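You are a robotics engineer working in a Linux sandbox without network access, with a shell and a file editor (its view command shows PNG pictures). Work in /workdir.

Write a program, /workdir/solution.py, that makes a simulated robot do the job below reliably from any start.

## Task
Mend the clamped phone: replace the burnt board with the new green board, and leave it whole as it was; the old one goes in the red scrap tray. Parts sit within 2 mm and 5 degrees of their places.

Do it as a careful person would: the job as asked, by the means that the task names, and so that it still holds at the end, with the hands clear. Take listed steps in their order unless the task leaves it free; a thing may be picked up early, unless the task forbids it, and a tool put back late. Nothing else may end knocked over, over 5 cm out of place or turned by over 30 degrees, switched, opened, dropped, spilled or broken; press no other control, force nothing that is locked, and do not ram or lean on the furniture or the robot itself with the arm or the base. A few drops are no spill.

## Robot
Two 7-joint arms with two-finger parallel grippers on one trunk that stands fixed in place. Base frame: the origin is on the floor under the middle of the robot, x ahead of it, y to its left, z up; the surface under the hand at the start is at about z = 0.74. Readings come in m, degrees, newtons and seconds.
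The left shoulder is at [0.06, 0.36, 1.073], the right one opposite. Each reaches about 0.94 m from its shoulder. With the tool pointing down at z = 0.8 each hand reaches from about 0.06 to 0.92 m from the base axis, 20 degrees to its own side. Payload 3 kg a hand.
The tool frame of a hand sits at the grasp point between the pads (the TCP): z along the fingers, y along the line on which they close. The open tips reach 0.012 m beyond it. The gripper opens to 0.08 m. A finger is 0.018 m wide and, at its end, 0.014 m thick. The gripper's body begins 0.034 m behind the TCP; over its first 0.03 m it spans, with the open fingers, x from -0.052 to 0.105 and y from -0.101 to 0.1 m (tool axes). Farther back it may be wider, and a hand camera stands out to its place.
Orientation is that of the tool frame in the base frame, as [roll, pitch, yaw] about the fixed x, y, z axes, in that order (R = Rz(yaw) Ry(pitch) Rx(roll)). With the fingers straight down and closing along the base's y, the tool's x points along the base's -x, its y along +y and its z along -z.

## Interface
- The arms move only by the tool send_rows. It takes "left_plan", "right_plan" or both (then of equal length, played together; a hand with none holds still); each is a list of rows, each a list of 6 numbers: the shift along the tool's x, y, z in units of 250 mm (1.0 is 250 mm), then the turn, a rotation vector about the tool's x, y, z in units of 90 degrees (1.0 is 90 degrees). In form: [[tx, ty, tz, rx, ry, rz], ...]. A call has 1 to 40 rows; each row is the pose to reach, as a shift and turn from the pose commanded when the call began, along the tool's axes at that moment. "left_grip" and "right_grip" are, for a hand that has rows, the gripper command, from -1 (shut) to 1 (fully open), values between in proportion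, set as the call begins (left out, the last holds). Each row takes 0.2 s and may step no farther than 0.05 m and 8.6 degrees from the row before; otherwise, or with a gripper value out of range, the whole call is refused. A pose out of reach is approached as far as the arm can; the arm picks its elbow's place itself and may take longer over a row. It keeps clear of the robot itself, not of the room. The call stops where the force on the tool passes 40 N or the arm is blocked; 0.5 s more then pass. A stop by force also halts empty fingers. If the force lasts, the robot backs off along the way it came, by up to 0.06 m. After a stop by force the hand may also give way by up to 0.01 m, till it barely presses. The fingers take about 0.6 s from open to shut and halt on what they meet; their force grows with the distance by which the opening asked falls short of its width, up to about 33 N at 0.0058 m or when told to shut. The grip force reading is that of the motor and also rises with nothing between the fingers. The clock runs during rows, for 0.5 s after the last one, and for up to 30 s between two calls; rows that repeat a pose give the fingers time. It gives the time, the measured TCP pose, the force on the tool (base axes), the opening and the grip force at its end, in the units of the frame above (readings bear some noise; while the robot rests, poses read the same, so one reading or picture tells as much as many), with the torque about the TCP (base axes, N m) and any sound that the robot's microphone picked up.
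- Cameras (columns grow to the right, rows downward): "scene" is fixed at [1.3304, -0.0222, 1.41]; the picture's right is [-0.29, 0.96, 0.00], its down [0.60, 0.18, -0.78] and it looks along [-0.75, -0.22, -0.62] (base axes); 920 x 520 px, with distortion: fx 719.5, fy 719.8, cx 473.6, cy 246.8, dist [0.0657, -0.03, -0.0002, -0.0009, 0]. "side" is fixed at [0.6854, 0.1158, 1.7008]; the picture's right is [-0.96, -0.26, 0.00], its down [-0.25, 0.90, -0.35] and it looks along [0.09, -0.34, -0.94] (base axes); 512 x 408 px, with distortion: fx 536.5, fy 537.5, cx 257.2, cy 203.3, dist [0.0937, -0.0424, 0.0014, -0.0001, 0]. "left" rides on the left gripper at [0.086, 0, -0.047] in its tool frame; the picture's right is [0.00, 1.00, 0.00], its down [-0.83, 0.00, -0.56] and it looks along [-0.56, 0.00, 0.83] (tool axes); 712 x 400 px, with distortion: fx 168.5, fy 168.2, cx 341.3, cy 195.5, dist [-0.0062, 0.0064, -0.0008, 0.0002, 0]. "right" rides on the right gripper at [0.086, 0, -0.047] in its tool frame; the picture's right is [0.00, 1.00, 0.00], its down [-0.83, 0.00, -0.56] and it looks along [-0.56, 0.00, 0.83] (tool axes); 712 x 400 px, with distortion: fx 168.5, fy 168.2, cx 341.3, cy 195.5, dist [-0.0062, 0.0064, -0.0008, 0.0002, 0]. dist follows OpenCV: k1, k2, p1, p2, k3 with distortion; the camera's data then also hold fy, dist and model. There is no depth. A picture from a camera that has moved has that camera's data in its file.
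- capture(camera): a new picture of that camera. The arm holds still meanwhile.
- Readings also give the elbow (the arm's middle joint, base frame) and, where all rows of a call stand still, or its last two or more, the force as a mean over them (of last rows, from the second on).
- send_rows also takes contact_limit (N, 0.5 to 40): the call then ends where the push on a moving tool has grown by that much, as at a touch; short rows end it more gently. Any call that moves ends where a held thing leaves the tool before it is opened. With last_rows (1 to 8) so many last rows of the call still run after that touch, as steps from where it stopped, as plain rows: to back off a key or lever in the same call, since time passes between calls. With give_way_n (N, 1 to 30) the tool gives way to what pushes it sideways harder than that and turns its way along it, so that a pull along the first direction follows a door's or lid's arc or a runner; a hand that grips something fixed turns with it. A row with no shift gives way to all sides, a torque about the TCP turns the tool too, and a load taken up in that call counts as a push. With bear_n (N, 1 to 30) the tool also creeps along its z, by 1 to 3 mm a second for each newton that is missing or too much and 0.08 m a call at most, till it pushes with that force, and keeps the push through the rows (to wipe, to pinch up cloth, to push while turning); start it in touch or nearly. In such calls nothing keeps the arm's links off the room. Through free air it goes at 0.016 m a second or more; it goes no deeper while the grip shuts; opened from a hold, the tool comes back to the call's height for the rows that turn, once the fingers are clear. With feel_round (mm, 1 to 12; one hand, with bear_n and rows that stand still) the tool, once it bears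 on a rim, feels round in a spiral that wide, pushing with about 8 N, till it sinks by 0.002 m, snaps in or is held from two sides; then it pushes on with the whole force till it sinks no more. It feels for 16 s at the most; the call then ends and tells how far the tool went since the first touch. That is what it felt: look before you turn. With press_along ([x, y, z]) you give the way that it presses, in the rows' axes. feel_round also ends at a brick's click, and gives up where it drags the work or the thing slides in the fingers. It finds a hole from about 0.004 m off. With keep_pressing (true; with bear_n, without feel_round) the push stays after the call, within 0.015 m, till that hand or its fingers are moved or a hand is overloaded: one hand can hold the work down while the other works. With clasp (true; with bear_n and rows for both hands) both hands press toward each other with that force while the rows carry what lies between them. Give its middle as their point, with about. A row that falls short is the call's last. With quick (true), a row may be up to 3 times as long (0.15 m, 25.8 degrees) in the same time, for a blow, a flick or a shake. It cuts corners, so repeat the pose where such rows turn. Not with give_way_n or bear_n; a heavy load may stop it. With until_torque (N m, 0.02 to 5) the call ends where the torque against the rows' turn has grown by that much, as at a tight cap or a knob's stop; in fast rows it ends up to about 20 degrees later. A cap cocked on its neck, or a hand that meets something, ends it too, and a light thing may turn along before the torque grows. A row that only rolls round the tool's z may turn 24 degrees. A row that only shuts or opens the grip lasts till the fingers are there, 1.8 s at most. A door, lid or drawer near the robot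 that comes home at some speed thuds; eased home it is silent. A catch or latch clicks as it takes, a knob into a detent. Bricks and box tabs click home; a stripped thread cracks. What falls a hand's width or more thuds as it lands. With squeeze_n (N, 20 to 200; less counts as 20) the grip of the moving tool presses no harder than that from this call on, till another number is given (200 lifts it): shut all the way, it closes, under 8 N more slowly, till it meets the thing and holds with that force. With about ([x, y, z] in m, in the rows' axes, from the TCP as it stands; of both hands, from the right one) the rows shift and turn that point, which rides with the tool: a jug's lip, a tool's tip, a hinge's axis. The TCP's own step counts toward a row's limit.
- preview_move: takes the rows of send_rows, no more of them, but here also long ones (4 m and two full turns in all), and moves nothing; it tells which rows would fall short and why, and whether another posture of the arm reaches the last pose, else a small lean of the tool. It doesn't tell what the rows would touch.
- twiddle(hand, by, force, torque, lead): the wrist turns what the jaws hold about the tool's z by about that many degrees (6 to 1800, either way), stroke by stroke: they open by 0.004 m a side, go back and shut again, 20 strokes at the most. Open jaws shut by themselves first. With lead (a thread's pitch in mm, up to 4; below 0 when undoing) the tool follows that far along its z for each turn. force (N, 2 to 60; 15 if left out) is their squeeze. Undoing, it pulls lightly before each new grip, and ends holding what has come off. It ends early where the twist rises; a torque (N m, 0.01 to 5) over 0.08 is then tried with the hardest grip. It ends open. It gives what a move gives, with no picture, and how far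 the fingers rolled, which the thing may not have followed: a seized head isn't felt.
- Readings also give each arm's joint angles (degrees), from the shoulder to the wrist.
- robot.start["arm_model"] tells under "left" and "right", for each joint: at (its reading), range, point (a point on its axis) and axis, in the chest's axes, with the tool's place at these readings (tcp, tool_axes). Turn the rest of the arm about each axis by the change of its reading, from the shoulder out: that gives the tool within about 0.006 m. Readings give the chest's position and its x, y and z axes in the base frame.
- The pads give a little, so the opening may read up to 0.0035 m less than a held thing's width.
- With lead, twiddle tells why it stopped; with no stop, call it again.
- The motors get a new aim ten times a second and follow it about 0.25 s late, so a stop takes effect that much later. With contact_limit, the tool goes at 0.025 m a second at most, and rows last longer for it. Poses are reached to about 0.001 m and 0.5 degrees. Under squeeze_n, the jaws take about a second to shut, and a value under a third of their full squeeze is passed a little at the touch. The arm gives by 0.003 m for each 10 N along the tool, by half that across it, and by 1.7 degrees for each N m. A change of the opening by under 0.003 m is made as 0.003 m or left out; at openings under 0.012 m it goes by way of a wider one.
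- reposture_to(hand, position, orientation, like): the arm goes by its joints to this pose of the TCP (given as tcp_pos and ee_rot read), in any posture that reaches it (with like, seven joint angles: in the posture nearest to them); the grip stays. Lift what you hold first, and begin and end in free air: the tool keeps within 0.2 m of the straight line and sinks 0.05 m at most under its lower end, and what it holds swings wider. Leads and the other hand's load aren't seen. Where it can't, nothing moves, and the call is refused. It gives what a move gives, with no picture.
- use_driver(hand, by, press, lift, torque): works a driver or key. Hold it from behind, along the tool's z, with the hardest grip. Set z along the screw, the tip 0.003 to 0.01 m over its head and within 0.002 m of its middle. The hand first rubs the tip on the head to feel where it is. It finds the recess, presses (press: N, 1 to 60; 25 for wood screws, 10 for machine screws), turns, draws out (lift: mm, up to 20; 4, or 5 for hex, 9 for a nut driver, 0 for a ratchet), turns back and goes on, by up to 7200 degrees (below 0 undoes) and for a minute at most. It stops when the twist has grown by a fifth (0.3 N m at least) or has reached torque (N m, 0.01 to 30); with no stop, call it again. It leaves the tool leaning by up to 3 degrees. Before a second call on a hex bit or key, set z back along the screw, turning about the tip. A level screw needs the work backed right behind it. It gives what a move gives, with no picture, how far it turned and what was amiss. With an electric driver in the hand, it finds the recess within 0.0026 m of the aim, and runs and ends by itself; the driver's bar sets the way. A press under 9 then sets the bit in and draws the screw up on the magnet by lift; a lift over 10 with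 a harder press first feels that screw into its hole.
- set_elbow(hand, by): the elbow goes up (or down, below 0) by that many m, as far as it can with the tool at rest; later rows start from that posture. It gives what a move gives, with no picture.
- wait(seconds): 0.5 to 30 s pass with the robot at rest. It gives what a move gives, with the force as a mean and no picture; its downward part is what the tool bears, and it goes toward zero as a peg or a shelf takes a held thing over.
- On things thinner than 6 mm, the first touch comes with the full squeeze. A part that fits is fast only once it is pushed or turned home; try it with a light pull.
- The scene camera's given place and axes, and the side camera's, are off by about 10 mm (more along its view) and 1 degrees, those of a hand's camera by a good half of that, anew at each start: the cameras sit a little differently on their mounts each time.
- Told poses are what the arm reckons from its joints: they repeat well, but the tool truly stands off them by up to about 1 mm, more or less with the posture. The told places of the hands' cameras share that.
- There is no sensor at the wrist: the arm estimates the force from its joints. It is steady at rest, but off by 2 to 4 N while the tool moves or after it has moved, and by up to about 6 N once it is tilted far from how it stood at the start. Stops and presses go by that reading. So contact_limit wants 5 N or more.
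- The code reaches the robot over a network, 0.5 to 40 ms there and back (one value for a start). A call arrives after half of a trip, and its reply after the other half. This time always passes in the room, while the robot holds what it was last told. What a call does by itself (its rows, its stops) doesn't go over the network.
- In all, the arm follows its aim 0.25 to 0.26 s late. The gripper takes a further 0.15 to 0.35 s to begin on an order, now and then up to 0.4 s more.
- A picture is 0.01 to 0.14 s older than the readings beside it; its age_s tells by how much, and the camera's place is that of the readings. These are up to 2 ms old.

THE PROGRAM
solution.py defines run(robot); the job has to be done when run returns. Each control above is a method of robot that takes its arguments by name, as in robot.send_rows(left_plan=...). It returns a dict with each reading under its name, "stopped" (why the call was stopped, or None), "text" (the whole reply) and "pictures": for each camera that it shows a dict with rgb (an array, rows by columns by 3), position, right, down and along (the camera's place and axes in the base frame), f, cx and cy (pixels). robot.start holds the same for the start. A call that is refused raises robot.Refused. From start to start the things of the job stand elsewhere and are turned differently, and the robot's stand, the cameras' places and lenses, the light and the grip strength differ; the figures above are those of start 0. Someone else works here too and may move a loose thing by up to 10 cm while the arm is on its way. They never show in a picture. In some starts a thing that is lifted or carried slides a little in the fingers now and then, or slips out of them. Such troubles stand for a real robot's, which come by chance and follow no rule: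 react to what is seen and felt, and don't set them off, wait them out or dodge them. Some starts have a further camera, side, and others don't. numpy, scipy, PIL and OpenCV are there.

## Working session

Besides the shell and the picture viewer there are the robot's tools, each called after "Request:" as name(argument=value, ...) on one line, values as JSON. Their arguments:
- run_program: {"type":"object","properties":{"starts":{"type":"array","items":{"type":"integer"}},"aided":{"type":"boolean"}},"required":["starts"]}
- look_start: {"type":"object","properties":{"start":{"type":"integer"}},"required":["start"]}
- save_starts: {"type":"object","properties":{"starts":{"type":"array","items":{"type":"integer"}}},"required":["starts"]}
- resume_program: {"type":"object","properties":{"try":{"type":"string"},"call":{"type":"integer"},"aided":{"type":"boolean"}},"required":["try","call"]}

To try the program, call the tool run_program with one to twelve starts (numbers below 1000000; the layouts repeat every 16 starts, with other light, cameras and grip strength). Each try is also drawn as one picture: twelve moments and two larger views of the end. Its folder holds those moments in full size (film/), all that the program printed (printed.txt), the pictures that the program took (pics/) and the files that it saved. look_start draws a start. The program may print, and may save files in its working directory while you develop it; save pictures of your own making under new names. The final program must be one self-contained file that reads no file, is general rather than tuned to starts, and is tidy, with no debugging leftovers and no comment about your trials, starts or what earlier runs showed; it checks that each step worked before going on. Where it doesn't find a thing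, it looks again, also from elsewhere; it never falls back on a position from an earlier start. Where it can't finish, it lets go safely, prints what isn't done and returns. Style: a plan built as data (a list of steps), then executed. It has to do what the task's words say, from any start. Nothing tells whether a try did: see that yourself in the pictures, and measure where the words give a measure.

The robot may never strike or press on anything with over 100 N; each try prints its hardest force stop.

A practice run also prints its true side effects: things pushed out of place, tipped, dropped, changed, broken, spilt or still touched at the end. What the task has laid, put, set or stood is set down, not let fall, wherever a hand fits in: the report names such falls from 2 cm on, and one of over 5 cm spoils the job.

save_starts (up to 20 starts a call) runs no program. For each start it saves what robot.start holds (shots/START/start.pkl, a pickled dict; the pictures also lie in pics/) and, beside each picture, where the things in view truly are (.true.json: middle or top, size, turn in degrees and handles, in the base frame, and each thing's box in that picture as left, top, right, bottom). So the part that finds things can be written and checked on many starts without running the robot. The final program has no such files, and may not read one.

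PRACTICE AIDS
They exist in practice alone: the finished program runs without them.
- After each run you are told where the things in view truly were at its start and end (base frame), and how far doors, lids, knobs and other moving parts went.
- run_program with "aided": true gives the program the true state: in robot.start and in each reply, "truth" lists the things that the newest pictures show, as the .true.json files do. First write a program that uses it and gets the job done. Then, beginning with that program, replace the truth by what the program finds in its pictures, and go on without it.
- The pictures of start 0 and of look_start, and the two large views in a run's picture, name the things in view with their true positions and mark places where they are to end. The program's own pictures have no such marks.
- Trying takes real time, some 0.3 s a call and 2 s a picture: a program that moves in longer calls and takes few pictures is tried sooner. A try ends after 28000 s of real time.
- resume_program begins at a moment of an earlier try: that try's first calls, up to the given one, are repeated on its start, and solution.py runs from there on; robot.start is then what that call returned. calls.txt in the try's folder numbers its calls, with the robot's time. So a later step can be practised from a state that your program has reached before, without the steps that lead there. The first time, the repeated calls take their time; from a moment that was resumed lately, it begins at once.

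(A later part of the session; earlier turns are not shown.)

```bash
cd /workdir && ls -la . src old/src1 dev && cat build.sh && wc -l src/*.py
```

```text
.:
total 18312
drwxr-xr-x 10 agent agent    4096 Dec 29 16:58 .
drwxr-xr-x 22 root  root     4096 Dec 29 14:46 ..
drwxr-xr-x  2 agent agent    4096 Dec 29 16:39 __pycache__
-rwxr-xr-x  1 agent agent     186 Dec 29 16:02 build.sh
drwxr-xr-x  2 agent agent    4096 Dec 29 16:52 dev
-rw-r--r--  1 agent agent 3028550 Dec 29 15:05 m_scene_a.png
-rw-r--r--  1 agent agent 3158809 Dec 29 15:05 m_scene_b.png
-rw-r--r--  1 agent agent 4709256 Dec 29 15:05 m_side.png
drwxr-xr-x  3 agent agent    4096 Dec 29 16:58 old
drwxr-xr-x  2 agent agent    4096 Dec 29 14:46 pics
drwxr-xr-x 62 agent agent    4096 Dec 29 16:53 runs
drwxr-xr-x 18 agent agent    4096 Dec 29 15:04 shots
-rw-r--r--  1 agent agent   28513 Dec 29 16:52 solution.py
drwxr-xr-x  2 agent agent    4096 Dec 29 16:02 src
drwxr-xr-x  3 agent agent    4096 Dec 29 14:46 start0
-rw-r--r--  1 agent agent    1566 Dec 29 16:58 t.py
-rw-r--r--  1 agent agent     688 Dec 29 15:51 t2.py
-rw-r--r--  1 agent agent    1907 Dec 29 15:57 t3.py
-rw-r--r--  1 agent agent 1830864 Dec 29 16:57 v.png
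-rw-r--r--  1 agent agent 2784762 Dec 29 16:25 v2.png
-rw-r--r--  1 agent agent 1722701 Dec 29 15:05 z1.png
-rw-r--r--  1 agent agent 1418287 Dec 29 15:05 z2.png

dev:
total 116
drwxr-xr-x  2 agent agent 4096 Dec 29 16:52 .
drwxr-xr-x 10 agent agent 4096 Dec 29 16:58 ..
-rw-r--r--  1 agent agent 4982 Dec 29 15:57 cal.pkl
-rw-r--r--  1 agent agent  176 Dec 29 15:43 corr0.npy
-rw-r--r--  1 agent agent 2346 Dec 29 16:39 drops.py
-rw-r--r--  1 agent agent  872 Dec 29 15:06 e1.py
-rw-r--r--  1 agent agent  904 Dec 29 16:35 e10.py
-rw-r--r--  1 agent agent 1251 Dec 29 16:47 e11.py
-rw-r--r--  1 agent agent 1960 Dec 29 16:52 e12.py
-rw-r--r--  1 agent agent  873 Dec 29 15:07 e2.py
-rw-r--r--  1 agent agent 1879 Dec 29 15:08 e3.py
-rw-r--r--  1 agent agent  911 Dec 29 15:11 e4.py
-rw-r--r--  1 agent agent  931 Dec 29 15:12 e5.py
-rw-r--r--  1 agent agent 3862 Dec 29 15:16 e6.py
-rw-r--r--  1 agent agent  880 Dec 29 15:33 e7.py
-rw-r--r--  1 agent agent 2488 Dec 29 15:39 e8.py
-rw-r--r--  1 agent agent  496 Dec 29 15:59 e9.py
-rw-r--r--  1 agent agent 1015 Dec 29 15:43 geo.py
-rw-r--r--  1 agent agent 3461 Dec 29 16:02 hook.py
-rw-r--r--  1 agent agent 4320 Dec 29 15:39 lib0.py
-rw-r--r--  1 agent agent  561 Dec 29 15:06 mont.py
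-rw-r--r--  1 agent agent  256 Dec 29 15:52 mount0.npy
-rw-r--r--  1 agent agent  708 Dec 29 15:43 orth.py
-rw-r--r--  1 agent agent  256 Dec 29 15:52 phone0.npy
-rw-r--r--  1 agent agent   96 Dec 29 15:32 quiet.py
-rw-r--r--  1 agent agent 4708 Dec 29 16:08 v.py

old/src1:
total 68
drwxr-xr-x 2 agent agent  4096 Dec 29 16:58 .
drwxr-xr-x 3 agent agent  4096 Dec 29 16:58 ..
-rw-r--r-- 1 agent agent  2820 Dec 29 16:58 a_base.py
-rw-r--r-- 1 agent agent  4089 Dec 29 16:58 b_view.py
-rw-r--r-- 1 agent agent  7855 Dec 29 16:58 c_edges.py
-rw-r--r-- 1 agent agent  3186 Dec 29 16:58 d_search.py
-rw-r--r-- 1 agent agent  4716 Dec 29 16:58 e_parts.py
-rw-r--r-- 1 agent agent  3887 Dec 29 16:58 f_arm.py
-rw-r--r-- 1 agent agent  3922 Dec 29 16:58 g_bench.py
-rw-r--r-- 1 agent agent  3747 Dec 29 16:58 h_sight.py
-rw-r--r-- 1 agent agent 16913 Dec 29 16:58 i_job.py

src:
total 76
drwxr-xr-x  2 agent agent  4096 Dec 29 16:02 .
drwxr-xr-x 10 agent agent  4096 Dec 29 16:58 ..
-rw-r--r--  1 agent agent  2820 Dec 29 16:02 a_base.py
-rw-r--r--  1 agent agent  4615 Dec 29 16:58 b_view.py
-rw-r--r--  1 agent agent  7847 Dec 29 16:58 c_edges.py
-rw-r--r--  1 agent agent  5045 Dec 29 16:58 d_search.py
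-rw-r--r--  1 agent agent  5913 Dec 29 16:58 e_parts.py
-rw-r--r--  1 agent agent  3887 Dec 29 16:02 f_arm.py
-rw-r--r--  1 agent agent  3922 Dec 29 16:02 g_bench.py
-rw-r--r--  1 agent agent  3747 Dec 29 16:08 h_sight.py
-rw-r--r--  1 agent agent 16913 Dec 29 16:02 i_job.py
#!/bin/sh
# build.sh [extra files...]: solution.py from src, plus any dev files
cd /workdir; cat src/[a-z]_*.py "$@" > solution.py; python -m py_compile solution.py && wc -l solution.py
  104 src/a_base.py
  107 src/b_view.py
  174 src/c_edges.py
   92 src/d_search.py
  123 src/e_parts.py
   93 src/f_arm.py
   75 src/g_bench.py
   71 src/h_sight.py
  382 src/i_job.py
 1221 total
```

```bash
cd /workdir && cat src/a_base.py src/b_view.py src/c_edges.py
```

```text
import math
from dataclasses import dataclass, field
from functools import cached_property
from itertools import product

import cv2
import numpy as np
from scipy.optimize import least_squares
from scipy.spatial.transform import Rotation

MM = 0.001
UP = np.array([0.0, 0.0, 1.0])


# ------------------------------------------------------------------ poses (4 x 4 matrices)

def frame(rotation=None, place=(0, 0, 0)):
    pose = np.eye(4)
    if rotation is not None:
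        pose[:3, :3] = rotation
    pose[:3, 3] = place
    return pose


def shift(x=0.0, y=0.0, z=0.0):
    return frame(None, (x, y, z))


def turn(axis, degrees):
    return frame(Rotation.from_euler(axis, degrees, degrees=True).as_matrix())


def nudge(step):
    """The pose of a step given as a shift and a rotation vector."""
    return frame(Rotation.from_rotvec(step[3:6]).as_matrix(), step[:3])


def inverse(pose):
    return frame(pose[:3, :3].T, -pose[:3, :3].T @ pose[:3, 3])


def difference(start, end):
    """The step, in the axes of start, that leads to end."""
    step = inverse(start) @ end
    return np.r_[step[:3, 3], Rotation.from_matrix(step[:3, :3]).as_rotvec()]


def between(start, end, share):
    return start @ nudge(share * difference(start, end))


def place_points(pose, points):
    return points @ pose[:3, :3].T + pose[:3, 3]


def heading(pose):
    return math.degrees(math.atan2(pose[1, 0], pose[0, 0]))


def tilt(pose):
    return math.degrees(math.acos(np.clip(pose[2, 2], -1, 1)))


def level(place, degrees):
    return frame(None, place) @ turn("z", degrees)


def raised(pose, by):
    return shift(z=by) @ pose


def at_height(pose, z):
    return raised(pose, z - pose[2, 3])


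def distance(a, b):
    return float(np.linalg.norm(a[:3, 3] - b[:3, 3]))


def angle(a, b):
    return math.degrees(np.linalg.norm(difference(a, b)[3:]))


OVER = turn("x", 180)


def block(pose, x0, x1, y0, y1, z0, z1):
    """A solid: a pose with its low and high corner, which are given in mm."""
    return pose, np.array([x0, y0, z0]) * MM, np.array([x1, y1, z1]) * MM


def crossing(solid, points, ways, margin=0.0):
    """How far along their ways the points enter and leave a solid that is widened by margin."""
    pose, low, high = solid
    start, ways, wider = place_points(inverse(pose), points), ways @ pose[:3, :3], margin * np.array([1, 1, 0])
    ways = np.where(abs(ways) < 1e-9, 1e-9, ways)
    a, b = (low - wider - start) / ways, (high + wider - start) / ways
    return np.minimum(a, b).max(axis=-1), np.maximum(a, b).min(axis=-1)


def lattice(x0, x1, y0, y1, z, spacing):
    """Points that cover a level rectangle given in mm."""
    xs, ys = (np.linspace(a, b, math.ceil(abs(b - a) / spacing) + 1) for a, b in ((x0, x1), (y0, y1)))
    return np.array([(x, y, z) for x in xs for y in ys]) * MM


# ------------------------------------------------------------------ pictures

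CHANNELS = {
    "light": (0.33, 0.34, 0.33),
    "white": (0.6, 0.0, 0.4),
    "blue": (0.0, -1.0, 1.0),
    "olive": (0.0, 1.0, -1.0),
    "brass": (0.6, 0.4, -1.0),
    "teal": (-1.0, 0.5, 0.5),
    "red": (1.0, -0.5, -0.5),
}


class Camera:
    """What stays the same between the pictures of one camera: its colour cast and its seat on the mount."""

    def __init__(self, picture):
        self.mount = np.eye(4)
        pixels = cv2.blur(picture["rgb"], (5, 5))[::4, ::4].reshape(-1, 3).astype(np.float32)
        pixels = pixels[(pixels.min(axis=1) > 40) & (pixels.max(axis=1) < 245)]
        self.grey = np.ones(3, np.float32)
        for spread in (0.35, 0.2, 0.12):
            even = pixels / self.grey
            plain = even.max(axis=1) - even.min(axis=1) < spread * even.mean(axis=1)
            if plain.sum() > 50:
                self.grey = np.median(pixels[plain] / pixels[plain].mean(axis=1, keepdims=True), axis=0)


class View:
    """One picture with its geometry; a hand's picture also knows where the fingers are."""

    def __init__(self, picture, camera, tool=None, opening=0.0):
        self.picture, self.camera, self.tool, self.opening = picture, camera, tool, opening
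        axes = np.column_stack([picture["right"], picture["down"], picture["along"]])
        self.told = frame(Rotation.from_matrix(axes).as_matrix(), picture["position"])
        rgb = picture["rgb"].astype(np.float32) / camera.grey
        self.rgb = (rgb / np.percentile(rgb[::4, ::4].mean(axis=2), 70)).astype(np.float32)
        self.channels = {}

    @property
    def pose(self):
        return self.told @ self.camera.mount

    def channel(self, name):
        if name not in self.channels:
            mix = cv2.GaussianBlur(self.rgb @ np.float32(CHANNELS[name]), (0, 0), 0.6)
            self.channels[name] = mix / (cv2.GaussianBlur(self.rgb.mean(axis=2), (0, 0), 10) + 0.15)
        return self.channels[name]

    def project(self, points, pose=None):
        pose = self.pose if pose is None else pose
        local = (points - pose[:3, 3]) @ pose[:3, :3]
        depth = np.maximum(local[..., 2], 1e-3)
        x, y = np.clip(local[..., 0] / depth, -2.6, 2.6), np.clip(local[..., 1] / depth, -2.6, 2.6)
        k1, k2, p1, p2, k3 = self.picture.get("dist", np.zeros(5))
        r2 = np.minimum(x * x + y * y, 1.5 * (self.picture["cx"] / self.picture["f"]) ** 2)
        gain = 1 + r2 * (k1 + r2 * (k2 + r2 * k3))
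        u = x * gain + 2 * p1 * x * y + p2 * (r2 + 2 * x * x)
        v = y * gain + 2 * p2 * x * y + p1 * (r2 + 2 * y * y)
        return np.stack([self.picture["f"] * u + self.picture["cx"],
                         self.picture.get("fy", self.picture["f"]) * v + self.picture["cy"]], axis=-1)

    @cached_property
    def clear(self):
        """1 where the picture shows the room, 0 on its rim and on the gripper."""
        mask = np.zeros(self.rgb.shape[:2], np.float32)
        mask[3:-3, 3:-3] = 1
        if self.tool is not None:
            inner = self.opening / 2 + MM
            solids = [box(-0.052, 0.032, -0.1, 0.1, -0.04, -0.034)]
            for side in (-1, 1):
                solids.append(box(-0.01, 0.01, side * inner, side * (inner + 0.015), -0.01, 0.013))
                solids.append(box(-0.012, 0.012, side * inner, side * (inner + 0.028), -0.036, -0.008))
            for corners in solids:
                outline = self.project(place_points(self.tool, corners)).astype(np.int32)
                cv2.fillConvexPoly(mask, cv2.convexHull(outline), 0)
        return mask

    @cached_property
    def room(self):
        return np.where(self.clear[..., None] > 0, self.rgb, np.float32(0.8))

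    @cached_property
    def traits(self):
        return traits(cv2.GaussianBlur(self.room, (0, 0), 1.3))

    def shows(self, pixels):
        return sample(self.clear, pixels, cv2.BORDER_CONSTANT) > 0.99


def traits(rgb):
    """Brightness and two measures of colour, on a common scale."""
    mean = rgb.mean(axis=-1)
    return np.stack([np.log(mean + 0.25), (rgb[..., 0] - rgb[..., 1]) / (mean + 0.15),
                     (rgb[..., 2] - rgb[..., 1]) / (mean + 0.15)], axis=-1).astype(np.float32)


def box(x0, x1, y0, y1, z0, z1):
    return np.array(list(product((x0, x1), (y0, y1), (z0, z1))), float)


def sample(image, pixels, border=cv2.BORDER_REPLICATE):
    grid = pixels.reshape(len(pixels), -1, 2).astype(np.float32)
    values = cv2.remap(image, grid, None, cv2.INTER_LINEAR, borderMode=border)
    return values.reshape(pixels.shape[:-1] + image.shape[2:])


# ------------------------------------------------------------------ fitting a drawing's edges to pictures

BRIGHTER, DARKER, GROOVE = range(3)
FACE, BRINK, FOOT = range(3)


@dataclass
class Edges:
    """Points on the edges of a thing, each with the way out of the patch that it bounds.

    look tells how the patch differs from what lies outside. when tells from where the edge counts: whenever
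    its FACE is seen, as the BRINK of a hidden wall, or as the FOOT of a wall in view.
    """
    point: np.ndarray
    out: np.ndarray
    face: np.ndarray
    channel: np.ndarray
    look: np.ndarray
    when: np.ndarray
    weight: np.ndarray

    def __add__(self, other):
        return Edges(*(np.concatenate([a, b]) for a, b in zip(vars(self).values(), vars(other).values())))

    def __getitem__(self, chosen):
        return Edges(*(a[chosen] for a in vars(self).values()))

    def moved(self, pose):
        return Edges(place_points(pose, self.point), self.out @ pose[:3, :3].T, self.face @ pose[:3, :3].T,
                     self.channel, self.look, self.when, self.weight)


def edges(outline, z, channel, look, when=FACE, weight=1.0, face=1):
    """Edges from an outline (points and ways out, in mm) at the height z."""
    point, out = outline
    n = len(point)
    return Edges(np.c_[point, np.full(n, z)] * MM, np.c_[out, np.zeros(n)], np.tile(face * UP, (n, 1)),
                 np.full(n, channel), np.full(n, look), np.full(n, when), np.full(n, float(weight)))


def line(start, end, out, spacing=2.0):
    n = max(2, round(math.dist(start, end) / spacing))
    return np.linspace(start, end, n), np.tile(np.array(out, float), (n, 1))


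def circle(x, y, radius, n=8):
    turns = np.arange(n) * 2 * np.pi / n
    out = np.c_[np.cos(turns), np.sin(turns)]
    return (x, y) + radius * out, out


def joined(outlines):
    return tuple(np.concatenate(column) for column in zip(*outlines))


def rectangle(x0, x1, half, corner=1.5, spacing=2.0):
    """The straight sides of a rectangle that lies evenly about the x axis."""
    a, b, c = x0 + corner, x1 - corner, half - corner
    return joined([line((a, half), (b, half), (0, 1), spacing), line((a, -half), (b, -half), (0, -1), spacing),
                   line((x0, -c), (x0, c), (-1, 0), spacing), line((x1, -c), (x1, c), (1, 0), spacing)])


def slab(outline, bottom, top, channel, look, weight=1.0):
    """The edges that a slab's two rims give it against the background, seen from above or from below."""
    return (edges(outline, top, channel, look, BRINK, weight) + edges(outline, bottom, channel, look, FOOT, weight)
            + edges(outline, bottom, channel, look, BRINK, weight, -1) + edges(outline, top, channel, look, FOOT, weight, -1))


@dataclass
class Matches:
    """The edges that a view should show, and the lines in the picture that were found for them."""
    view: View
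    edges: Edges
    normal: np.ndarray
    target: np.ndarray
    strength: np.ndarray

    def misses(self, pose, mount):
        pixels = self.view.project(place_points(pose, self.edges.point), self.view.told @ mount)
        return np.einsum("ij,ij->i", pixels, self.normal) - self.target


def hidden(view, points, solids):
    behind = np.zeros(len(points), bool)
    for solid in solids:
        enter, leave = crossing(solid, points, view.pose[:3, 3] - points)
        behind |= (enter < leave) & (leave > 0.01) & (enter < 1)
    return behind


def match(view, drawing, pose, reach, solids=()):
    """Looks across each visible edge, up to reach pixels, for the line in the picture that belongs to it."""
    placed = drawing.moved(pose)
    sight = view.pose[:3, 3] - placed.point
    sight /= np.linalg.norm(sight, axis=1, keepdims=True)
    wall = np.einsum("ij,ij->i", sight, placed.out)
    pixel = view.project(placed.point)
    seen = np.choose(placed.when, [True, wall <= 0.02, wall > 0.02])
    seen &= (np.einsum("ij,ij->i", sight, placed.face) > 0.15) & view.shows(pixel)
    seen &= ~hidden(view, placed.point, solids)
    if not seen.any():
        return None
    placed, pixel = placed[seen], pixel[seen]
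    along = view.project(placed.point + MM * np.cross(placed.face, placed.out)) - pixel
    along /= np.linalg.norm(along, axis=1, keepdims=True) + 1e-9
    normal = along[:, ::-1] * (1, -1)
    outward = np.einsum("ij,ij->i", view.project(placed.point + MM * placed.out) - pixel, normal)
    normal *= np.where(outward < 0, -1, 1)[:, None]

    steps = np.arange(-reach - 2, reach + 2.01, 0.5)
    strip = (pixel[:, None, None] + steps[:, None, None] * normal[:, None, None]
             + np.array([-0.8, 0, 0.8])[:, None] * along[:, None, None])
    profile = np.zeros(strip.shape[:2])
    for name in set(placed.channel):
        rows = placed.channel == name
        profile[rows] = sample(view.channel(name), strip[rows]).mean(axis=2)
    fall = profile[:, 1:-5] - profile[:, 5:-1]
    hollow = (profile[:, :-6] + profile[:, 6:]) / 2 - profile[:, 3:-3]
    answer = np.choose(placed.look[:, None], [fall, -fall, 2 * hollow])
    before, here, after, offsets = answer[:, :-2], answer[:, 1:-1], answer[:, 2:], steps[4:-4]
    peaks = np.where((here >= before) & (here > after), np.sqrt(np.maximum(here, 0)), 0)
    best = np.argmax(peaks * np.exp(-0.5 * (offsets / (0.8 * reach)) ** 2), axis=1)
    pick = np.arange(len(best)), best
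    bend = np.minimum(before[pick] - 2 * here[pick] + after[pick], -1e-9)
    offset = offsets[best] + np.clip(0.25 * (before[pick] - after[pick]) / bend, -0.25, 0.25)
    strength = np.clip((peaks[pick] ** 2 - 0.025) / 0.075, 0, 1)
    return Matches(view, drawing[seen], normal, np.einsum("ij,ij->i", pixel, normal) + offset, strength)


def spread(x, y, z, roll, pitch, yaw):
    """How far a pose may be off, given in mm and degrees along its own axes."""
    return np.r_[np.array([x, y, z]) * MM, np.radians([roll, pitch, yaw])]


FREE = spread(10, 10, 10, 20, 20, 20)
LYING = spread(10, 10, 10, 0.03, 0.03, 10)
FIXED_HEIGHT = spread(10, 10, 0.01, 0.03, 0.03, 10)
MOUNT = spread(8, 8, 8, 0.7, 0.7, 0.7)


def fit(drawing, guess, views, leeway=FREE, reaches=(6, 4, 2.5, 1.5, 1.5), solids=(), calibrate=False):
    """The pose near guess at which the drawing lies on the pictures, and the share of its edges found there.

    With calibrate, the seat of the views' camera on its mount is fitted too.
    """
    pose, camera = guess, views[0].camera
    scales = np.r_[leeway, MOUNT] if calibrate else leeway
    for reach in reaches:
        found = [m for m in (match(v, drawing, pose, reach, solids) for v in views) if m]
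        if not found:
            return pose, 0.0
        trust = np.concatenate([m.strength * m.edges.weight for m in found])

        def misses(step):
            mounts = [m.view.camera.mount @ nudge(step[6:]) if calibrate else m.view.camera.mount for m in found]
            return np.concatenate([m.misses(pose @ nudge(step), mount) for m, mount in zip(found, mounts)])

        miss = misses(np.zeros(len(scales)))
        slopes = np.column_stack([(misses(1e-5 * unit) - miss) / 1e-5 for unit in np.eye(len(scales))])
        drift = difference(guess, pose)
        if calibrate:
            drift = np.r_[drift, difference(np.eye(4), camera.mount)]
        step = np.zeros(len(scales))
        for width in (reach, reach / 2, reach / 3, reach / 3):
            weight = trust / (1 + ((miss + slopes @ step) / width) ** 2)
            step = -np.linalg.solve(slopes.T @ (weight[:, None] * slopes) + np.diag(scales ** -2.0),
                                    slopes.T @ (weight * miss) + drift / scales ** 2)
        pose = pose @ nudge(step)
        if calibrate:
            camera.mount = camera.mount @ nudge(step[6:])
    agree = np.exp(-0.5 * ((miss + slopes @ step) / 0.8) ** 2)
    return pose, float(trust @ agree / sum(m.edges.weight.sum() for m in found))
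```

```bash
cd /workdir && cat src/d_search.py src/e_parts.py
```

```text
# ------------------------------------------------------------------ searching pictures for a coloured sketch

CELL = 1.5


@dataclass(eq=False)
class Face:
    """One side of a thing as coloured patches (x0, x1, half width, colour) on the x-y plane of pose."""
    pose: np.ndarray
    patches: list

    def stencil(self, degrees):
        """The traits of the patches, turned and painted on cells, and each cell's weight."""
        half = math.ceil(max(math.hypot(max(-x0, x1), width) for x0, x1, width, _ in self.patches) / CELL)
        steps = np.arange(-2 * half, 2 * half + 1) * CELL / 2
        u, v = np.meshgrid(steps, steps)
        c, s = math.cos(math.radians(degrees)), math.sin(math.radians(degrees))
        x, y = c * u + s * v, c * v - s * u
        paint = np.zeros(x.shape + (4,), np.float32)
        for x0, x1, width, colour in self.patches:
            paint[(x >= x0) & (x <= x1) & (abs(y) <= width)] = (*colour, 1)
        paint = cv2.GaussianBlur(paint, (0, 0), 1.8)[::2, ::2]
        weight = paint[..., 3] ** 2 / (paint[..., 3] ** 2).sum()
        pattern = traits(paint[..., :3] / (paint[..., 3:] + 1e-6))
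        pattern[..., 0] -= (pattern[..., 0] * weight).sum()
        return pattern, weight

    @cached_property
    def dots(self):
        """Every other cell of the stencil: places in the thing's frame, traits and weights."""
        pattern, weight = self.stencil(0)
        rows, columns = 2 * np.array(np.nonzero(weight[::2, ::2] > 0.3 * weight.max()))
        places = (np.c_[columns, rows, 0 * rows] - len(weight) // 2 * np.array([1, 1, 0])) * CELL * MM
        return place_points(self.pose, places), pattern[rows, columns], weight[rows, columns] / weight[rows, columns].sum()

    def likeness(self, poses, views):
        """How well the pictures agree with this face, 1 at best, for each of the thing's poses."""
        places, pattern, weight = self.dots
        placed = places @ poses[:, :3, :3].transpose(0, 2, 1) + poses[:, None, :3, 3]
        total = 0.0
        for view in views:
            seen = sample(view.traits, view.project(placed))
            seen[..., 0] -= (seen[..., 0] @ weight)[:, None]
            total += 2 * ((seen * pattern).sum(axis=2) @ weight) / ((seen ** 2 + pattern ** 2).sum(axis=2) @ weight)
        return total / len(views)

    def search(self, view, planes, radius, turns, keep):
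        """The thing's likeliest poses with this face on a plane, within radius of its origin, with their likeness."""
        stencils = [self.stencil(degrees) for degrees in turns]
        span = math.ceil(radius / (CELL * MM))
        found = []
        for plane in planes:
            image = plan_view(view, plane, span + len(stencils[0][1]) // 2)
            light, energy = np.ascontiguousarray(image[..., 0]), (image ** 2).sum(axis=2)
            for degrees, (pattern, weight) in zip(turns, stencils):
                common = cv2.matchTemplate(image, pattern * weight[..., None], cv2.TM_CCORR)
                own = cv2.matchTemplate(energy, weight, cv2.TM_CCORR) - cv2.matchTemplate(light, weight, cv2.TM_CCORR) ** 2
                likeness = 2 * common / (own + (pattern ** 2 * weight[..., None]).sum())
                for _ in range(3):
                    _, best, _, cell = cv2.minMaxLoc(likeness)
                    place = [(k - span) * CELL * MM for k in cell] + [0]
                    found.append((plane @ level(place, degrees) @ inverse(self.pose), best))
                    cv2.circle(likeness, cell, 16, -1, -1)
        kept = []
        for pose, likeness in sorted(found, key=lambda result: -result[1]):
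            if len(kept) < keep and all(distance(pose, other) > 0.025 or angle(pose, other) > 45 for other, _ in kept):
                kept.append((pose, likeness))
        return kept

    def settle(self, guess, views):
        """The likeliest pose in the wider surroundings of guess, which may lean any way, with its likeness."""
        chance = np.random.default_rng(0)
        centre, scatter = np.zeros(6), np.diag(spread(7, 7, 12, 22, 22, 12) ** 2)
        for _ in range(12):
            steps = chance.multivariate_normal(centre, scatter, 150)
            poses = np.tile(np.eye(4), (len(steps), 1, 1))
            poses[:, :3, :3], poses[:, :3, 3] = Rotation.from_rotvec(steps[:, 3:]).as_matrix(), steps[:, :3]
            likeness = self.likeness(guess @ poses, views)
            best = steps[np.argsort(-likeness)[:15]]
            scatter = 0.25 * scatter + 0.75 * (best - centre).T @ (best - centre) / len(best)
            centre = best.mean(axis=0)
        return guess @ nudge(best[0]), float(likeness.max())


def plan_view(view, pose, half):
    """The picture's traits as they would lie on the x-y plane of pose, half cells each way."""
    steps = np.arange(-2 * half, 2 * half + 1) * CELL * MM / 2
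    x, y = np.meshgrid(steps, steps)
    pixels = view.project(place_points(pose, np.stack([x, y, np.zeros_like(x)], axis=-1)))
    return traits(cv2.GaussianBlur(sample(view.room, pixels), (0, 0), 1.4)[::2, ::2])


# ------------------------------------------------------------------ the things of the job
# Lengths in mm. A part's frame lies under its middle, x toward the keypad's end of the phone. The vice's frame
# lies on the mat, under the phone's middle.

BLUE, DARK, WHITE, GREEN = (0.42, 0.58, 1.05), (0.45, 0.45, 0.47), (1.45, 1.45, 1.45), (0.5, 0.9, 0.52)
SOOT, STAIN, RED, DEEP_RED = (0.66, 0.72, 0.52), (1.15, 1.1, 1.0), (1.3, 0.4, 0.36), (0.9, 0.24, 0.22)
STEEL, SHADE, AROUND = (1.1, 1.1, 1.1), (0.52, 0.62, 0.62), (0.62, 0.78, 0.8)
KEY_PITCH = 7.6


@dataclass(eq=False)
class Thing:
    """rim is the span of heights at which it can be pinched, grip the fingertips' height in its seat."""
    name: str
    size: tuple
    drawing: Edges
    faces: list
    seat: np.ndarray = field(default_factory=shift)
    rim: tuple = (0, 0)
    grip: float = 0.0

    def solid(self, pose):
        length, width, height = self.size
        return block(pose, -length / 2, length / 2, -width / 2, width / 2, 0, height)

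    @cached_property
    def underside(self):
        return lattice(-self.size[0] / 2, self.size[0] / 2, -self.size[1] / 2, self.size[1] / 2, 0, 5)

    @cached_property
    def hull(self):
        return np.vstack([self.underside, self.underside + self.size[2] * MM * UP])

    def likeness(self, pose, views):
        return float(self.faces[int(pose[2, 2] < 0)].likeness(pose[None], views)[0])


def sketches(length, width, *sides):
    """The faces of a slab from above and from below; each side is a height, a colour and patches on that."""
    ground = (-length / 2 - 4, length / 2 + 4, width / 2 + 4, AROUND)
    return [Face(shift(z=z * MM) @ way, [ground, (-length / 2, length / 2, width / 2, colour), *patches])
            for way, (z, colour, *patches) in zip((np.eye(4), OVER), sides)]


def window(x0, x1, half):
    point, out = rectangle(x0, x1, half)
    return slab((point, -out), 11.8, 13, "blue", BRIGHTER)


def holes(x, y, bottom, top, channel):
    outline = joined([circle(x, side * y, 1.6) for side in (-1, 1)])
    return edges(outline, top, channel, DARKER, weight=0.5) + edges(outline, bottom, channel, DARKER, weight=0.5, face=-1)


def key_grid():
    rows = [line((x, y - 3.5), (x, y + 3.5), (1, 0)) for x in np.arange(-1.5, 2) * KEY_PITCH - 3 for y in (-11.35, 0, 11.35)]
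    columns = [line((x - 2, y), (x + 2, y), (0, 1), 1.4) for x in np.arange(-2, 3) * KEY_PITCH - 3 for y in (-5.68, 5.68)]
    return edges(joined(rows + columns), 6.7, "light", GROOVE)


def board_edges():
    return (edges(rectangle(3, 47, 19.1, 2.5, 1.5), 3.4, "white", BRIGHTER)
            + edges(rectangle(-35, 35, 15, 2.5), 0, "white", BRIGHTER, face=-1)
            + slab(rectangle(-55, 55, 22, 5), 1.8, 3.4, "olive", BRIGHTER, 0.5) + holes(50, 13, 1.8, 3.4, "olive"))


def key_base():
    outline = rectangle(-23.3, 17.3, 18.65, 3)
    return edges(outline, 4.8, "light", DARKER, BRINK, 0.5) + edges(outline, 2, "light", DARKER, FOOT, 0.5)


WINDOWS = (3, 47, 19, SHADE), (-44, -6, 18, SHADE)
COVER = Thing(
    "front cover", (120, 52, 13),
    window(3.4, 46.6, 19.55) + edges(rectangle(-43.6, -6.3, 17.75), 13, "blue", DARKER)
    + edges(rectangle(-43.6, -6.3, 17.75), 11.8, "blue", DARKER, face=-1)
    + slab(rectangle(-59.9, 59.9, 25.9, 9), 0, 11.3, "blue", BRIGHTER, 0.5),
    sketches(120, 52, (11, BLUE, *WINDOWS), (7, BLUE, *WINDOWS)),
    seat=shift(z=30.2 * MM), rim=(0, 11.3), grip=2.5)
KEYPAD = Thing(
    "keypad", (54, 46, 7),
    key_grid() + key_base() + slab(rectangle(-27, 27, 23, 4), 0, 2, "white", BRIGHTER, 0.5) + holes(22.5, 13, 0, 2, "white"),
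    sketches(54, 46, (4, WHITE, (-24, 18, 19, DARK), (-21, 15, 16, STEEL)), (0, WHITE)),
    seat=shift(27.5 * MM, 0, 37.3 * MM), rim=(0, 2), grip=0.5)
SCREEN = Thing(
    "screen", (53, 46, 4),
    edges(rectangle(-17.8, 24.9, 20, 2, 1.5), 4, "light", DARKER)
    + slab(rectangle(-26.5, 26.5, 23, 4), 0, 4, "white", BRIGHTER, 0.5) + holes(-22, 17, 0, 4, "white"),
    sketches(53, 46, (4, WHITE, (-18, 24.5, 20, DARK)), (0, WHITE)),
    seat=shift(-28 * MM, 0, 37.2 * MM), rim=(0, 4), grip=0.7)
BURNT = Thing(
    "burnt board", (110, 44, 3.4), board_edges(),
    sketches(110, 44, (3.4, SOOT, (-32, -10, 10, (0.45, 0.4, 0.38)), (3, 47, 19, STAIN)), (1, SOOT, (-35, 35, 15, STEEL))),
    seat=shift(z=34 * MM), rim=(1.8, 3.4), grip=-0.5)
NEW = Thing(
    "new board", BURNT.size, BURNT.drawing,
    sketches(110, 44, (3.4, GREEN, (3, 47, 19, (1.6, 1.6, 1.55))), (1, GREEN, (-35, 35, 15, STEEL))),
    seat=BURNT.seat, rim=BURNT.rim, grip=BURNT.grip)
TRAY = Thing(
    "scrap tray", (150, 76, 18),
    edges(rectangle(-74.7, 74.7, 37.7, 10, 3), 16.5, "red", BRIGHTER, BRINK)
    + edges(rectangle(-73, 73, 36, 10, 3), 1.5, "red", BRIGHTER, FOOT, 0.3),
    sketches(150, 76, (18, RED, (-71, 71, 34, DEEP_RED))))
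VICE = Thing(
    "vice", (160, 110, 9.2),
    edges(rectangle(-80, 80, 55, 6, 3), 9, "teal", DARKER)
    + edges(rectangle(61.5, 69, 15, 1.5, 1.5), 29, "brass", BRIGHTER, BRINK)
    + edges(rectangle(-69, -61.5, 15, 1.5, 3), 29, "brass", BRIGHTER, BRINK), [])
PHONE = Thing(
    "phone", (120, 52, 43.2), COVER.drawing.moved(COVER.seat) + key_grid().moved(KEYPAD.seat),
    [Face(shift(z=43.2 * MM), [(-60, 60, 26, BLUE), (3, 47, 20, DARK), (6, 44, 17, WHITE), (-44, -6, 18, DARK)])])
PARTS = (COVER, KEYPAD, SCREEN, BURNT, NEW)

MAT = (-155, 135, -250, 250, -8, 0)
VICE_BODY = [(-60, 60, -26, 26, 9.2, 30), (-55, 55, -21, 21, 30, 33), (-69, 69, -15, 15, 9.2, 28.5),
             (69, 82, -7, 7, 12, 27)]
PINS = [(x - 1.3, x + 1.3, y - 1.3, y + 1.3, 33, 41) for x, y in ((50, 13), (50, -13), (-50, 17), (-50, -17))]
PADS = [(-30, 30, 112, 132, 0, 8)]
TRAY_WALLS = [(-75, 75, -38, 38, 0, 4), (-75, 75, -38, -35, 0, 18), (-75, 75, 35, 38, 0, 18),
              (-75, -72, -38, 38, 0, 18), (72, 75, -38, 38, 0, 18)]
LEAFLET = shift(-170 * MM, 0, -8 * MM) @ turn("y", 56), (-330, 0, -230, 230, -100, 0)
```

```bash
cd /workdir && cat src/f_arm.py src/g_bench.py src/h_sight.py
```

```text
# ------------------------------------------------------------------ the arm

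TIP = 12.3
ROW_UNITS = np.r_[np.full(3, 0.25), np.full(3, np.pi / 2)]
SHOULDERS = {"left": np.array([0.06, 0.36]), "right": np.array([0.06, -0.36])}
BODY = lattice(-52, 105, -101, 101, -34, 16)


class Setback(Exception):
    """A step went wrong in a way that a new attempt may mend."""


def fingers(opening):
    """Points on the fingers' ends and backs, in the tool's frame."""
    inner = opening / 2 / MM
    one = np.vstack([lattice(-9, 9, inner, inner + 14, TIP, 4.5), lattice(-10, 10, inner + 20, inner + 20, -6, 10),
                     lattice(-10, 10, inner + 27, inner + 27, -20, 10)])
    return np.vstack([one, one * (1, -1, 1)])


class Arm:
    """One arm with its camera. aim is the pose that the arm was last told, pose the one that it measures."""

    def __init__(self, robot, hand):
        self.robot, self.hand = robot, hand
        self.camera = Camera(robot.start["pictures"][hand])
        self.read(robot.start)
        self.aim, self.halted = self.pose, False

    def read(self, reply):
        rotation = Rotation.from_euler("xyz", reply[f"{self.hand}_ee_rot"], degrees=True)
        self.pose = frame(rotation.as_matrix(), reply[f"{self.hand}_tcp_pos"])
        self.opening = reply[f"{self.hand}_gripper_width"]
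        self.force = np.array(reply[f"{self.hand}_contact_force"])
        self.heard = str(reply.get("heard") or "")

    def plan(self, poses):
        return {f"{self.hand}_plan": [(difference(self.aim, pose) / ROW_UNITS).tolist() for pose in poses]}

    def reaches(self, *poses):
        return "fall short" not in self.robot.preview_move(**self.plan(poses))["text"]

    def play(self, poses, opening=None, **options):
        """Sends the poses as rows; tells why they were not all reached, or None."""
        if opening is not None:
            options[f"{self.hand}_grip"] = float(np.clip(opening / 0.04 - 1, -1, 1))
        for first in range(0, len(poses), 40):
            batch = poses[first:first + 40]
            reply = self.robot.send_rows(**self.plan(batch), **options)
            self.read(reply)
            why = reply["stopped"] or ("out of reach" if "out of reach" in reply["text"] else None)
            self.aim = self.pose if why else batch[-1]
            if why:
                self.halted = True
                return why
        return None

    def rows(self, goals, pace):
        poses = [self.aim]
        for goal in goals:
            start = poses[-1]
            count = max(1, math.ceil(distance(start, goal) / pace), math.ceil(angle(start, goal) / 6))
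            poses += [between(start, goal, (k + 1) / count) for k in range(count)]
        return poses[1:]

    def push(self, goal, pace=0.003, **options):
        """A move that may end in touch."""
        return self.play(self.rows([goal], pace) + [goal], **options)

    def move(self, *goals, pace=0.03, **options):
        """A move through free air, after which the arm stands still."""
        unsure, self.halted = self.halted, False
        why = self.play(self.rows(goals, pace) + [goals[-1]] * 2, **options)
        if why:
            raise Setback(f"the arm stopped: {why}")
        self.aim = between(self.aim, self.pose, 1.0 if unsure else 0.3)

    def grip(self, opening):
        self.play([self.aim], opening)

    def look(self):
        picture = self.robot.capture(camera=self.hand)["pictures"][self.hand]
        return View(picture, self.camera, self.pose, self.opening)

    def stretch(self, pose):
        return float(np.linalg.norm(pose[:2, 3] - SHOULDERS[self.hand]))

    def drawn_in(self, pose, stretch=0.785):
        """The pose, moved toward the shoulder where it lies too far out."""
        excess = max(0.0, 1 - stretch / self.stretch(pose))
        return shift(*(excess * (SHOULDERS[self.hand] - pose[:2, 3]))) @ pose


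# ------------------------------------------------------------------ what stands where

TABLE = 0.74


class Bench:
    """The vice's pose and those of the loose things, as last seen."""

    def __init__(self, vice):
        self.vice, self.where = vice, {}

    def seat(self, part):
        return self.vice @ part.seat

    def seated(self, part, pose=None, proud=0.0):
        """Whether no corner of the part is off its place in the phone, or more than proud above it."""
        pose = self.where.get(part) if pose is None else pose
        if pose is None:
            return False
        off = place_points(inverse(self.seat(part)) @ pose, part.underside) - part.underside
        return abs(off[:, :2]).max() < 1.8 * MM and off[:, 2].max() < 1.7 * MM + proud and off[:, 2].min() > -2.5 * MM

    def solids(self, skip=()):
        """What may hide a thing from the camera."""
        solids = [block(self.vice, *corners) for corners in VICE_BODY]
        for thing, pose in self.where.items():
            if thing not in skip:
                solids += [block(pose, *wall) for wall in TRAY_WALLS] if thing is TRAY else [thing.solid(pose)]
        return solids

    def ground(self, points, skip=(), margin=0.0):
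        """The height of whatever lies under each point, things being taken as wider by margin."""
        fixed = [VICE.solid(self.vice), block(self.vice @ LEAFLET[0], *LEAFLET[1])]
        fixed += [block(self.vice, *corners) for corners in [MAT] + PINS + PADS]
        height = np.full(points.shape[:-1], self.vice[2, 3] + MAT[4] * MM)
        for solid in fixed + self.solids(skip):
            enter, leave = crossing(solid, points, UP, margin)
            height = np.where(enter < leave, np.maximum(height, points[..., 2] + leave), height)
        return height

    def gap(self, tool, points, skip=(), margin=0.0):
        """How far points that ride with the tool are above what lies under them."""
        placed = place_points(tool, points)
        return float((placed[:, 2] - self.ground(placed, skip, margin)).min())

    def above(self, tool, points, clearance):
        """The tool's pose, raised where need be to clear everything, also a loose thing that has been moved."""
        placed = place_points(tool, points)
        ground = np.maximum(self.ground(placed, margin=0.012), self.vice[2, 3] + TRAY.size[2] * MM)
        return raised(tool, max(0.0, clearance - (placed[:, 2] - ground).min()))

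    def route(self, start, goal, points, clearance):
        """Poses from above start to above goal that keep the points just clear of everything."""
        count = max(1, math.ceil(distance(start, goal) / 0.02), math.ceil(angle(start, goal) / 6))
        poses = [self.above(between(start, goal, k / count), points, clearance) for k in range(count + 1)]
        heights = np.array([pose[2, 3] for pose in poses])
        heights = np.minimum(np.maximum.accumulate(heights), np.maximum.accumulate(heights[::-1])[::-1])
        return [at_height(pose, z) for pose, z in zip(poses, heights)]

    def free_spots(self, part):
        """Level places with room for the part and for the fingers beside it, the nearest to its seat first."""
        length, width, _ = part.size
        room = lattice(-length / 2 - 6, length / 2 + 6, -width / 2 - 25, width / 2 + 25, 0, 2.9)
        rim = room[(abs(room[:, 0]) > length / 2 * MM) | (abs(room[:, 1]) > (width / 2 + 23) * MM)]
        room = np.vstack([rim, part.underside])
        places = sorted(lattice(-300, 300, -400, 400, 0, 10), key=lambda place: np.linalg.norm(place - part.seat[:3, 3]))
        for place in places:
            spot = self.vice @ shift(*place)
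            if self.ground(spot[None, :3, 3], [part])[0] > self.vice[2, 3] + MM:
                continue
            ground = self.ground(place_points(spot, room), [part])
            if np.ptp(ground) < MM:
                yield at_height(spot, ground.mean())


# ------------------------------------------------------------------ finding and measuring things

AROUND = range(0, 360, 10)
SURE = 0.5


def lying(thing, face):
    """The pose of a thing whose sketch lies at face."""
    return face @ shift(z=-thing.face * MM)


def find_phone(view, near, radius, turns):
    """The phone's pose by one picture of a camera that may be a centimetre or two off its told place."""
    planes = [raised(near, (PHONE.face + z) * MM) for z in (-16, -8, 0, 8, 16)]
    results = []
    for likeness, face in search(PHONE.sketch, view, planes, radius, turns, keep=2):
        cover, _ = fit(COVER.drawing, lying(COVER, face), [view], spread(5, 5, 8, 1, 1, 4), (6, 4, 2.5))
        results.append(fit(PHONE.drawing, cover @ inverse(COVER.seat), [view], spread(5, 5, 5, 2, 2, 3), (1.5,) * 3))
    return max(results, key=lambda result: result[1])


def calibrate(views, sightings, height=None):
    """Sets the camera's seat so that its sightings of the phone agree, and gives the phone's pose.

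    Pictures from above can't tell the camera's height from the phone's, so the latter may be given.
    """
    marks = box(-0.045, 0.045, -0.02, 0.02, PHONE.face * MM, PHONE.face * MM)
    first = level(sightings[0][:3, 3], heading(sightings[0]))
    first = first if height is None else at_height(first, height)
    leeway = spread(30, 30, 30 if height is None else 0.01, 0.03, 0.03, 10)
    pixels = [view.project(place_points(pose, marks)) for view, pose in zip(views, sightings)]

    def misses(step):
        points = place_points(first @ nudge(step[:6]), marks)
        return np.concatenate([(view.project(points, view.told @ nudge(step[6:])) - seen).ravel()
                               for view, seen in zip(views, pixels)] + [0.3 * step / np.r_[leeway, MOUNT]])

    step = least_squares(misses, np.zeros(12), x_scale=MM, loss="soft_l1").x
    views[0].camera.mount = nudge(step[6:])
    return fit(PHONE.drawing, first @ nudge(step[:6]), views, leeway, (1.5,) * 3, calibrate=True)


def measure(bench, thing, guess, views, reaches=(5, 3, 2, 1.5)):
    """Fits a thing near guess; one that lies almost level is taken as level."""
    solids = bench.solids([thing]) if thing is not TRAY else []
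    solids = [solid for solid in solids if thing is not COVER or solid[0][2, 3] > guess[2, 3] + 0.012]
    pose, score = fit(thing.drawing, guess, views, spread(6, 6, 6, 8, 8, 8), reaches, solids)
    if tilt(pose) < (5 if thing is TRAY else 2):
        pose, score = fit(thing.drawing, level(pose[:3, 3], heading(pose)), views, LYING, (1.5, 1.5), solids)
    return pose, score


def hunt(bench, thing, view, centre, radius):
    """The best match for a thing around centre, at any height at which it may have come to lie, with its score."""
    planes = [level((*centre[:2], bench.vice[2, 3] + (thing.face + z) * MM), 0) for z in (-8, 0, 9, 20, 32, 42)]
    results = [measure(bench, thing, lying(thing, face), [view], (6, 5, 3, 2, 1.5))
               for likeness, face in search(thing.sketch, view, planes, radius, AROUND, keep=5) if likeness > 0.5]
    return max(results, key=lambda result: result[1], default=(None, 0.0))


def in_hand(part, hold, view):
    """The part's pose in the tool's frame, looked for at hold and where it may have slid to, with its score."""
    drawing, leeway, best = part.drawing.moved(hold), spread(6, 1.5, 6, 0.5, 8, 0.5), (None, -1.0)
    for down, pitch in product((0, 4, 8, 12), (0, -7, 7)):
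        guess = view.tool @ shift(z=down * MM) @ turn("y", pitch)
        best = max(best, fit(drawing, guess, [view], leeway, (4, 2.5, 1.5, 1.5)), key=lambda result: result[1])
        if best[1] > 0.68:
            break
    return inverse(view.tool) @ best[0] @ hold, best[1]
```

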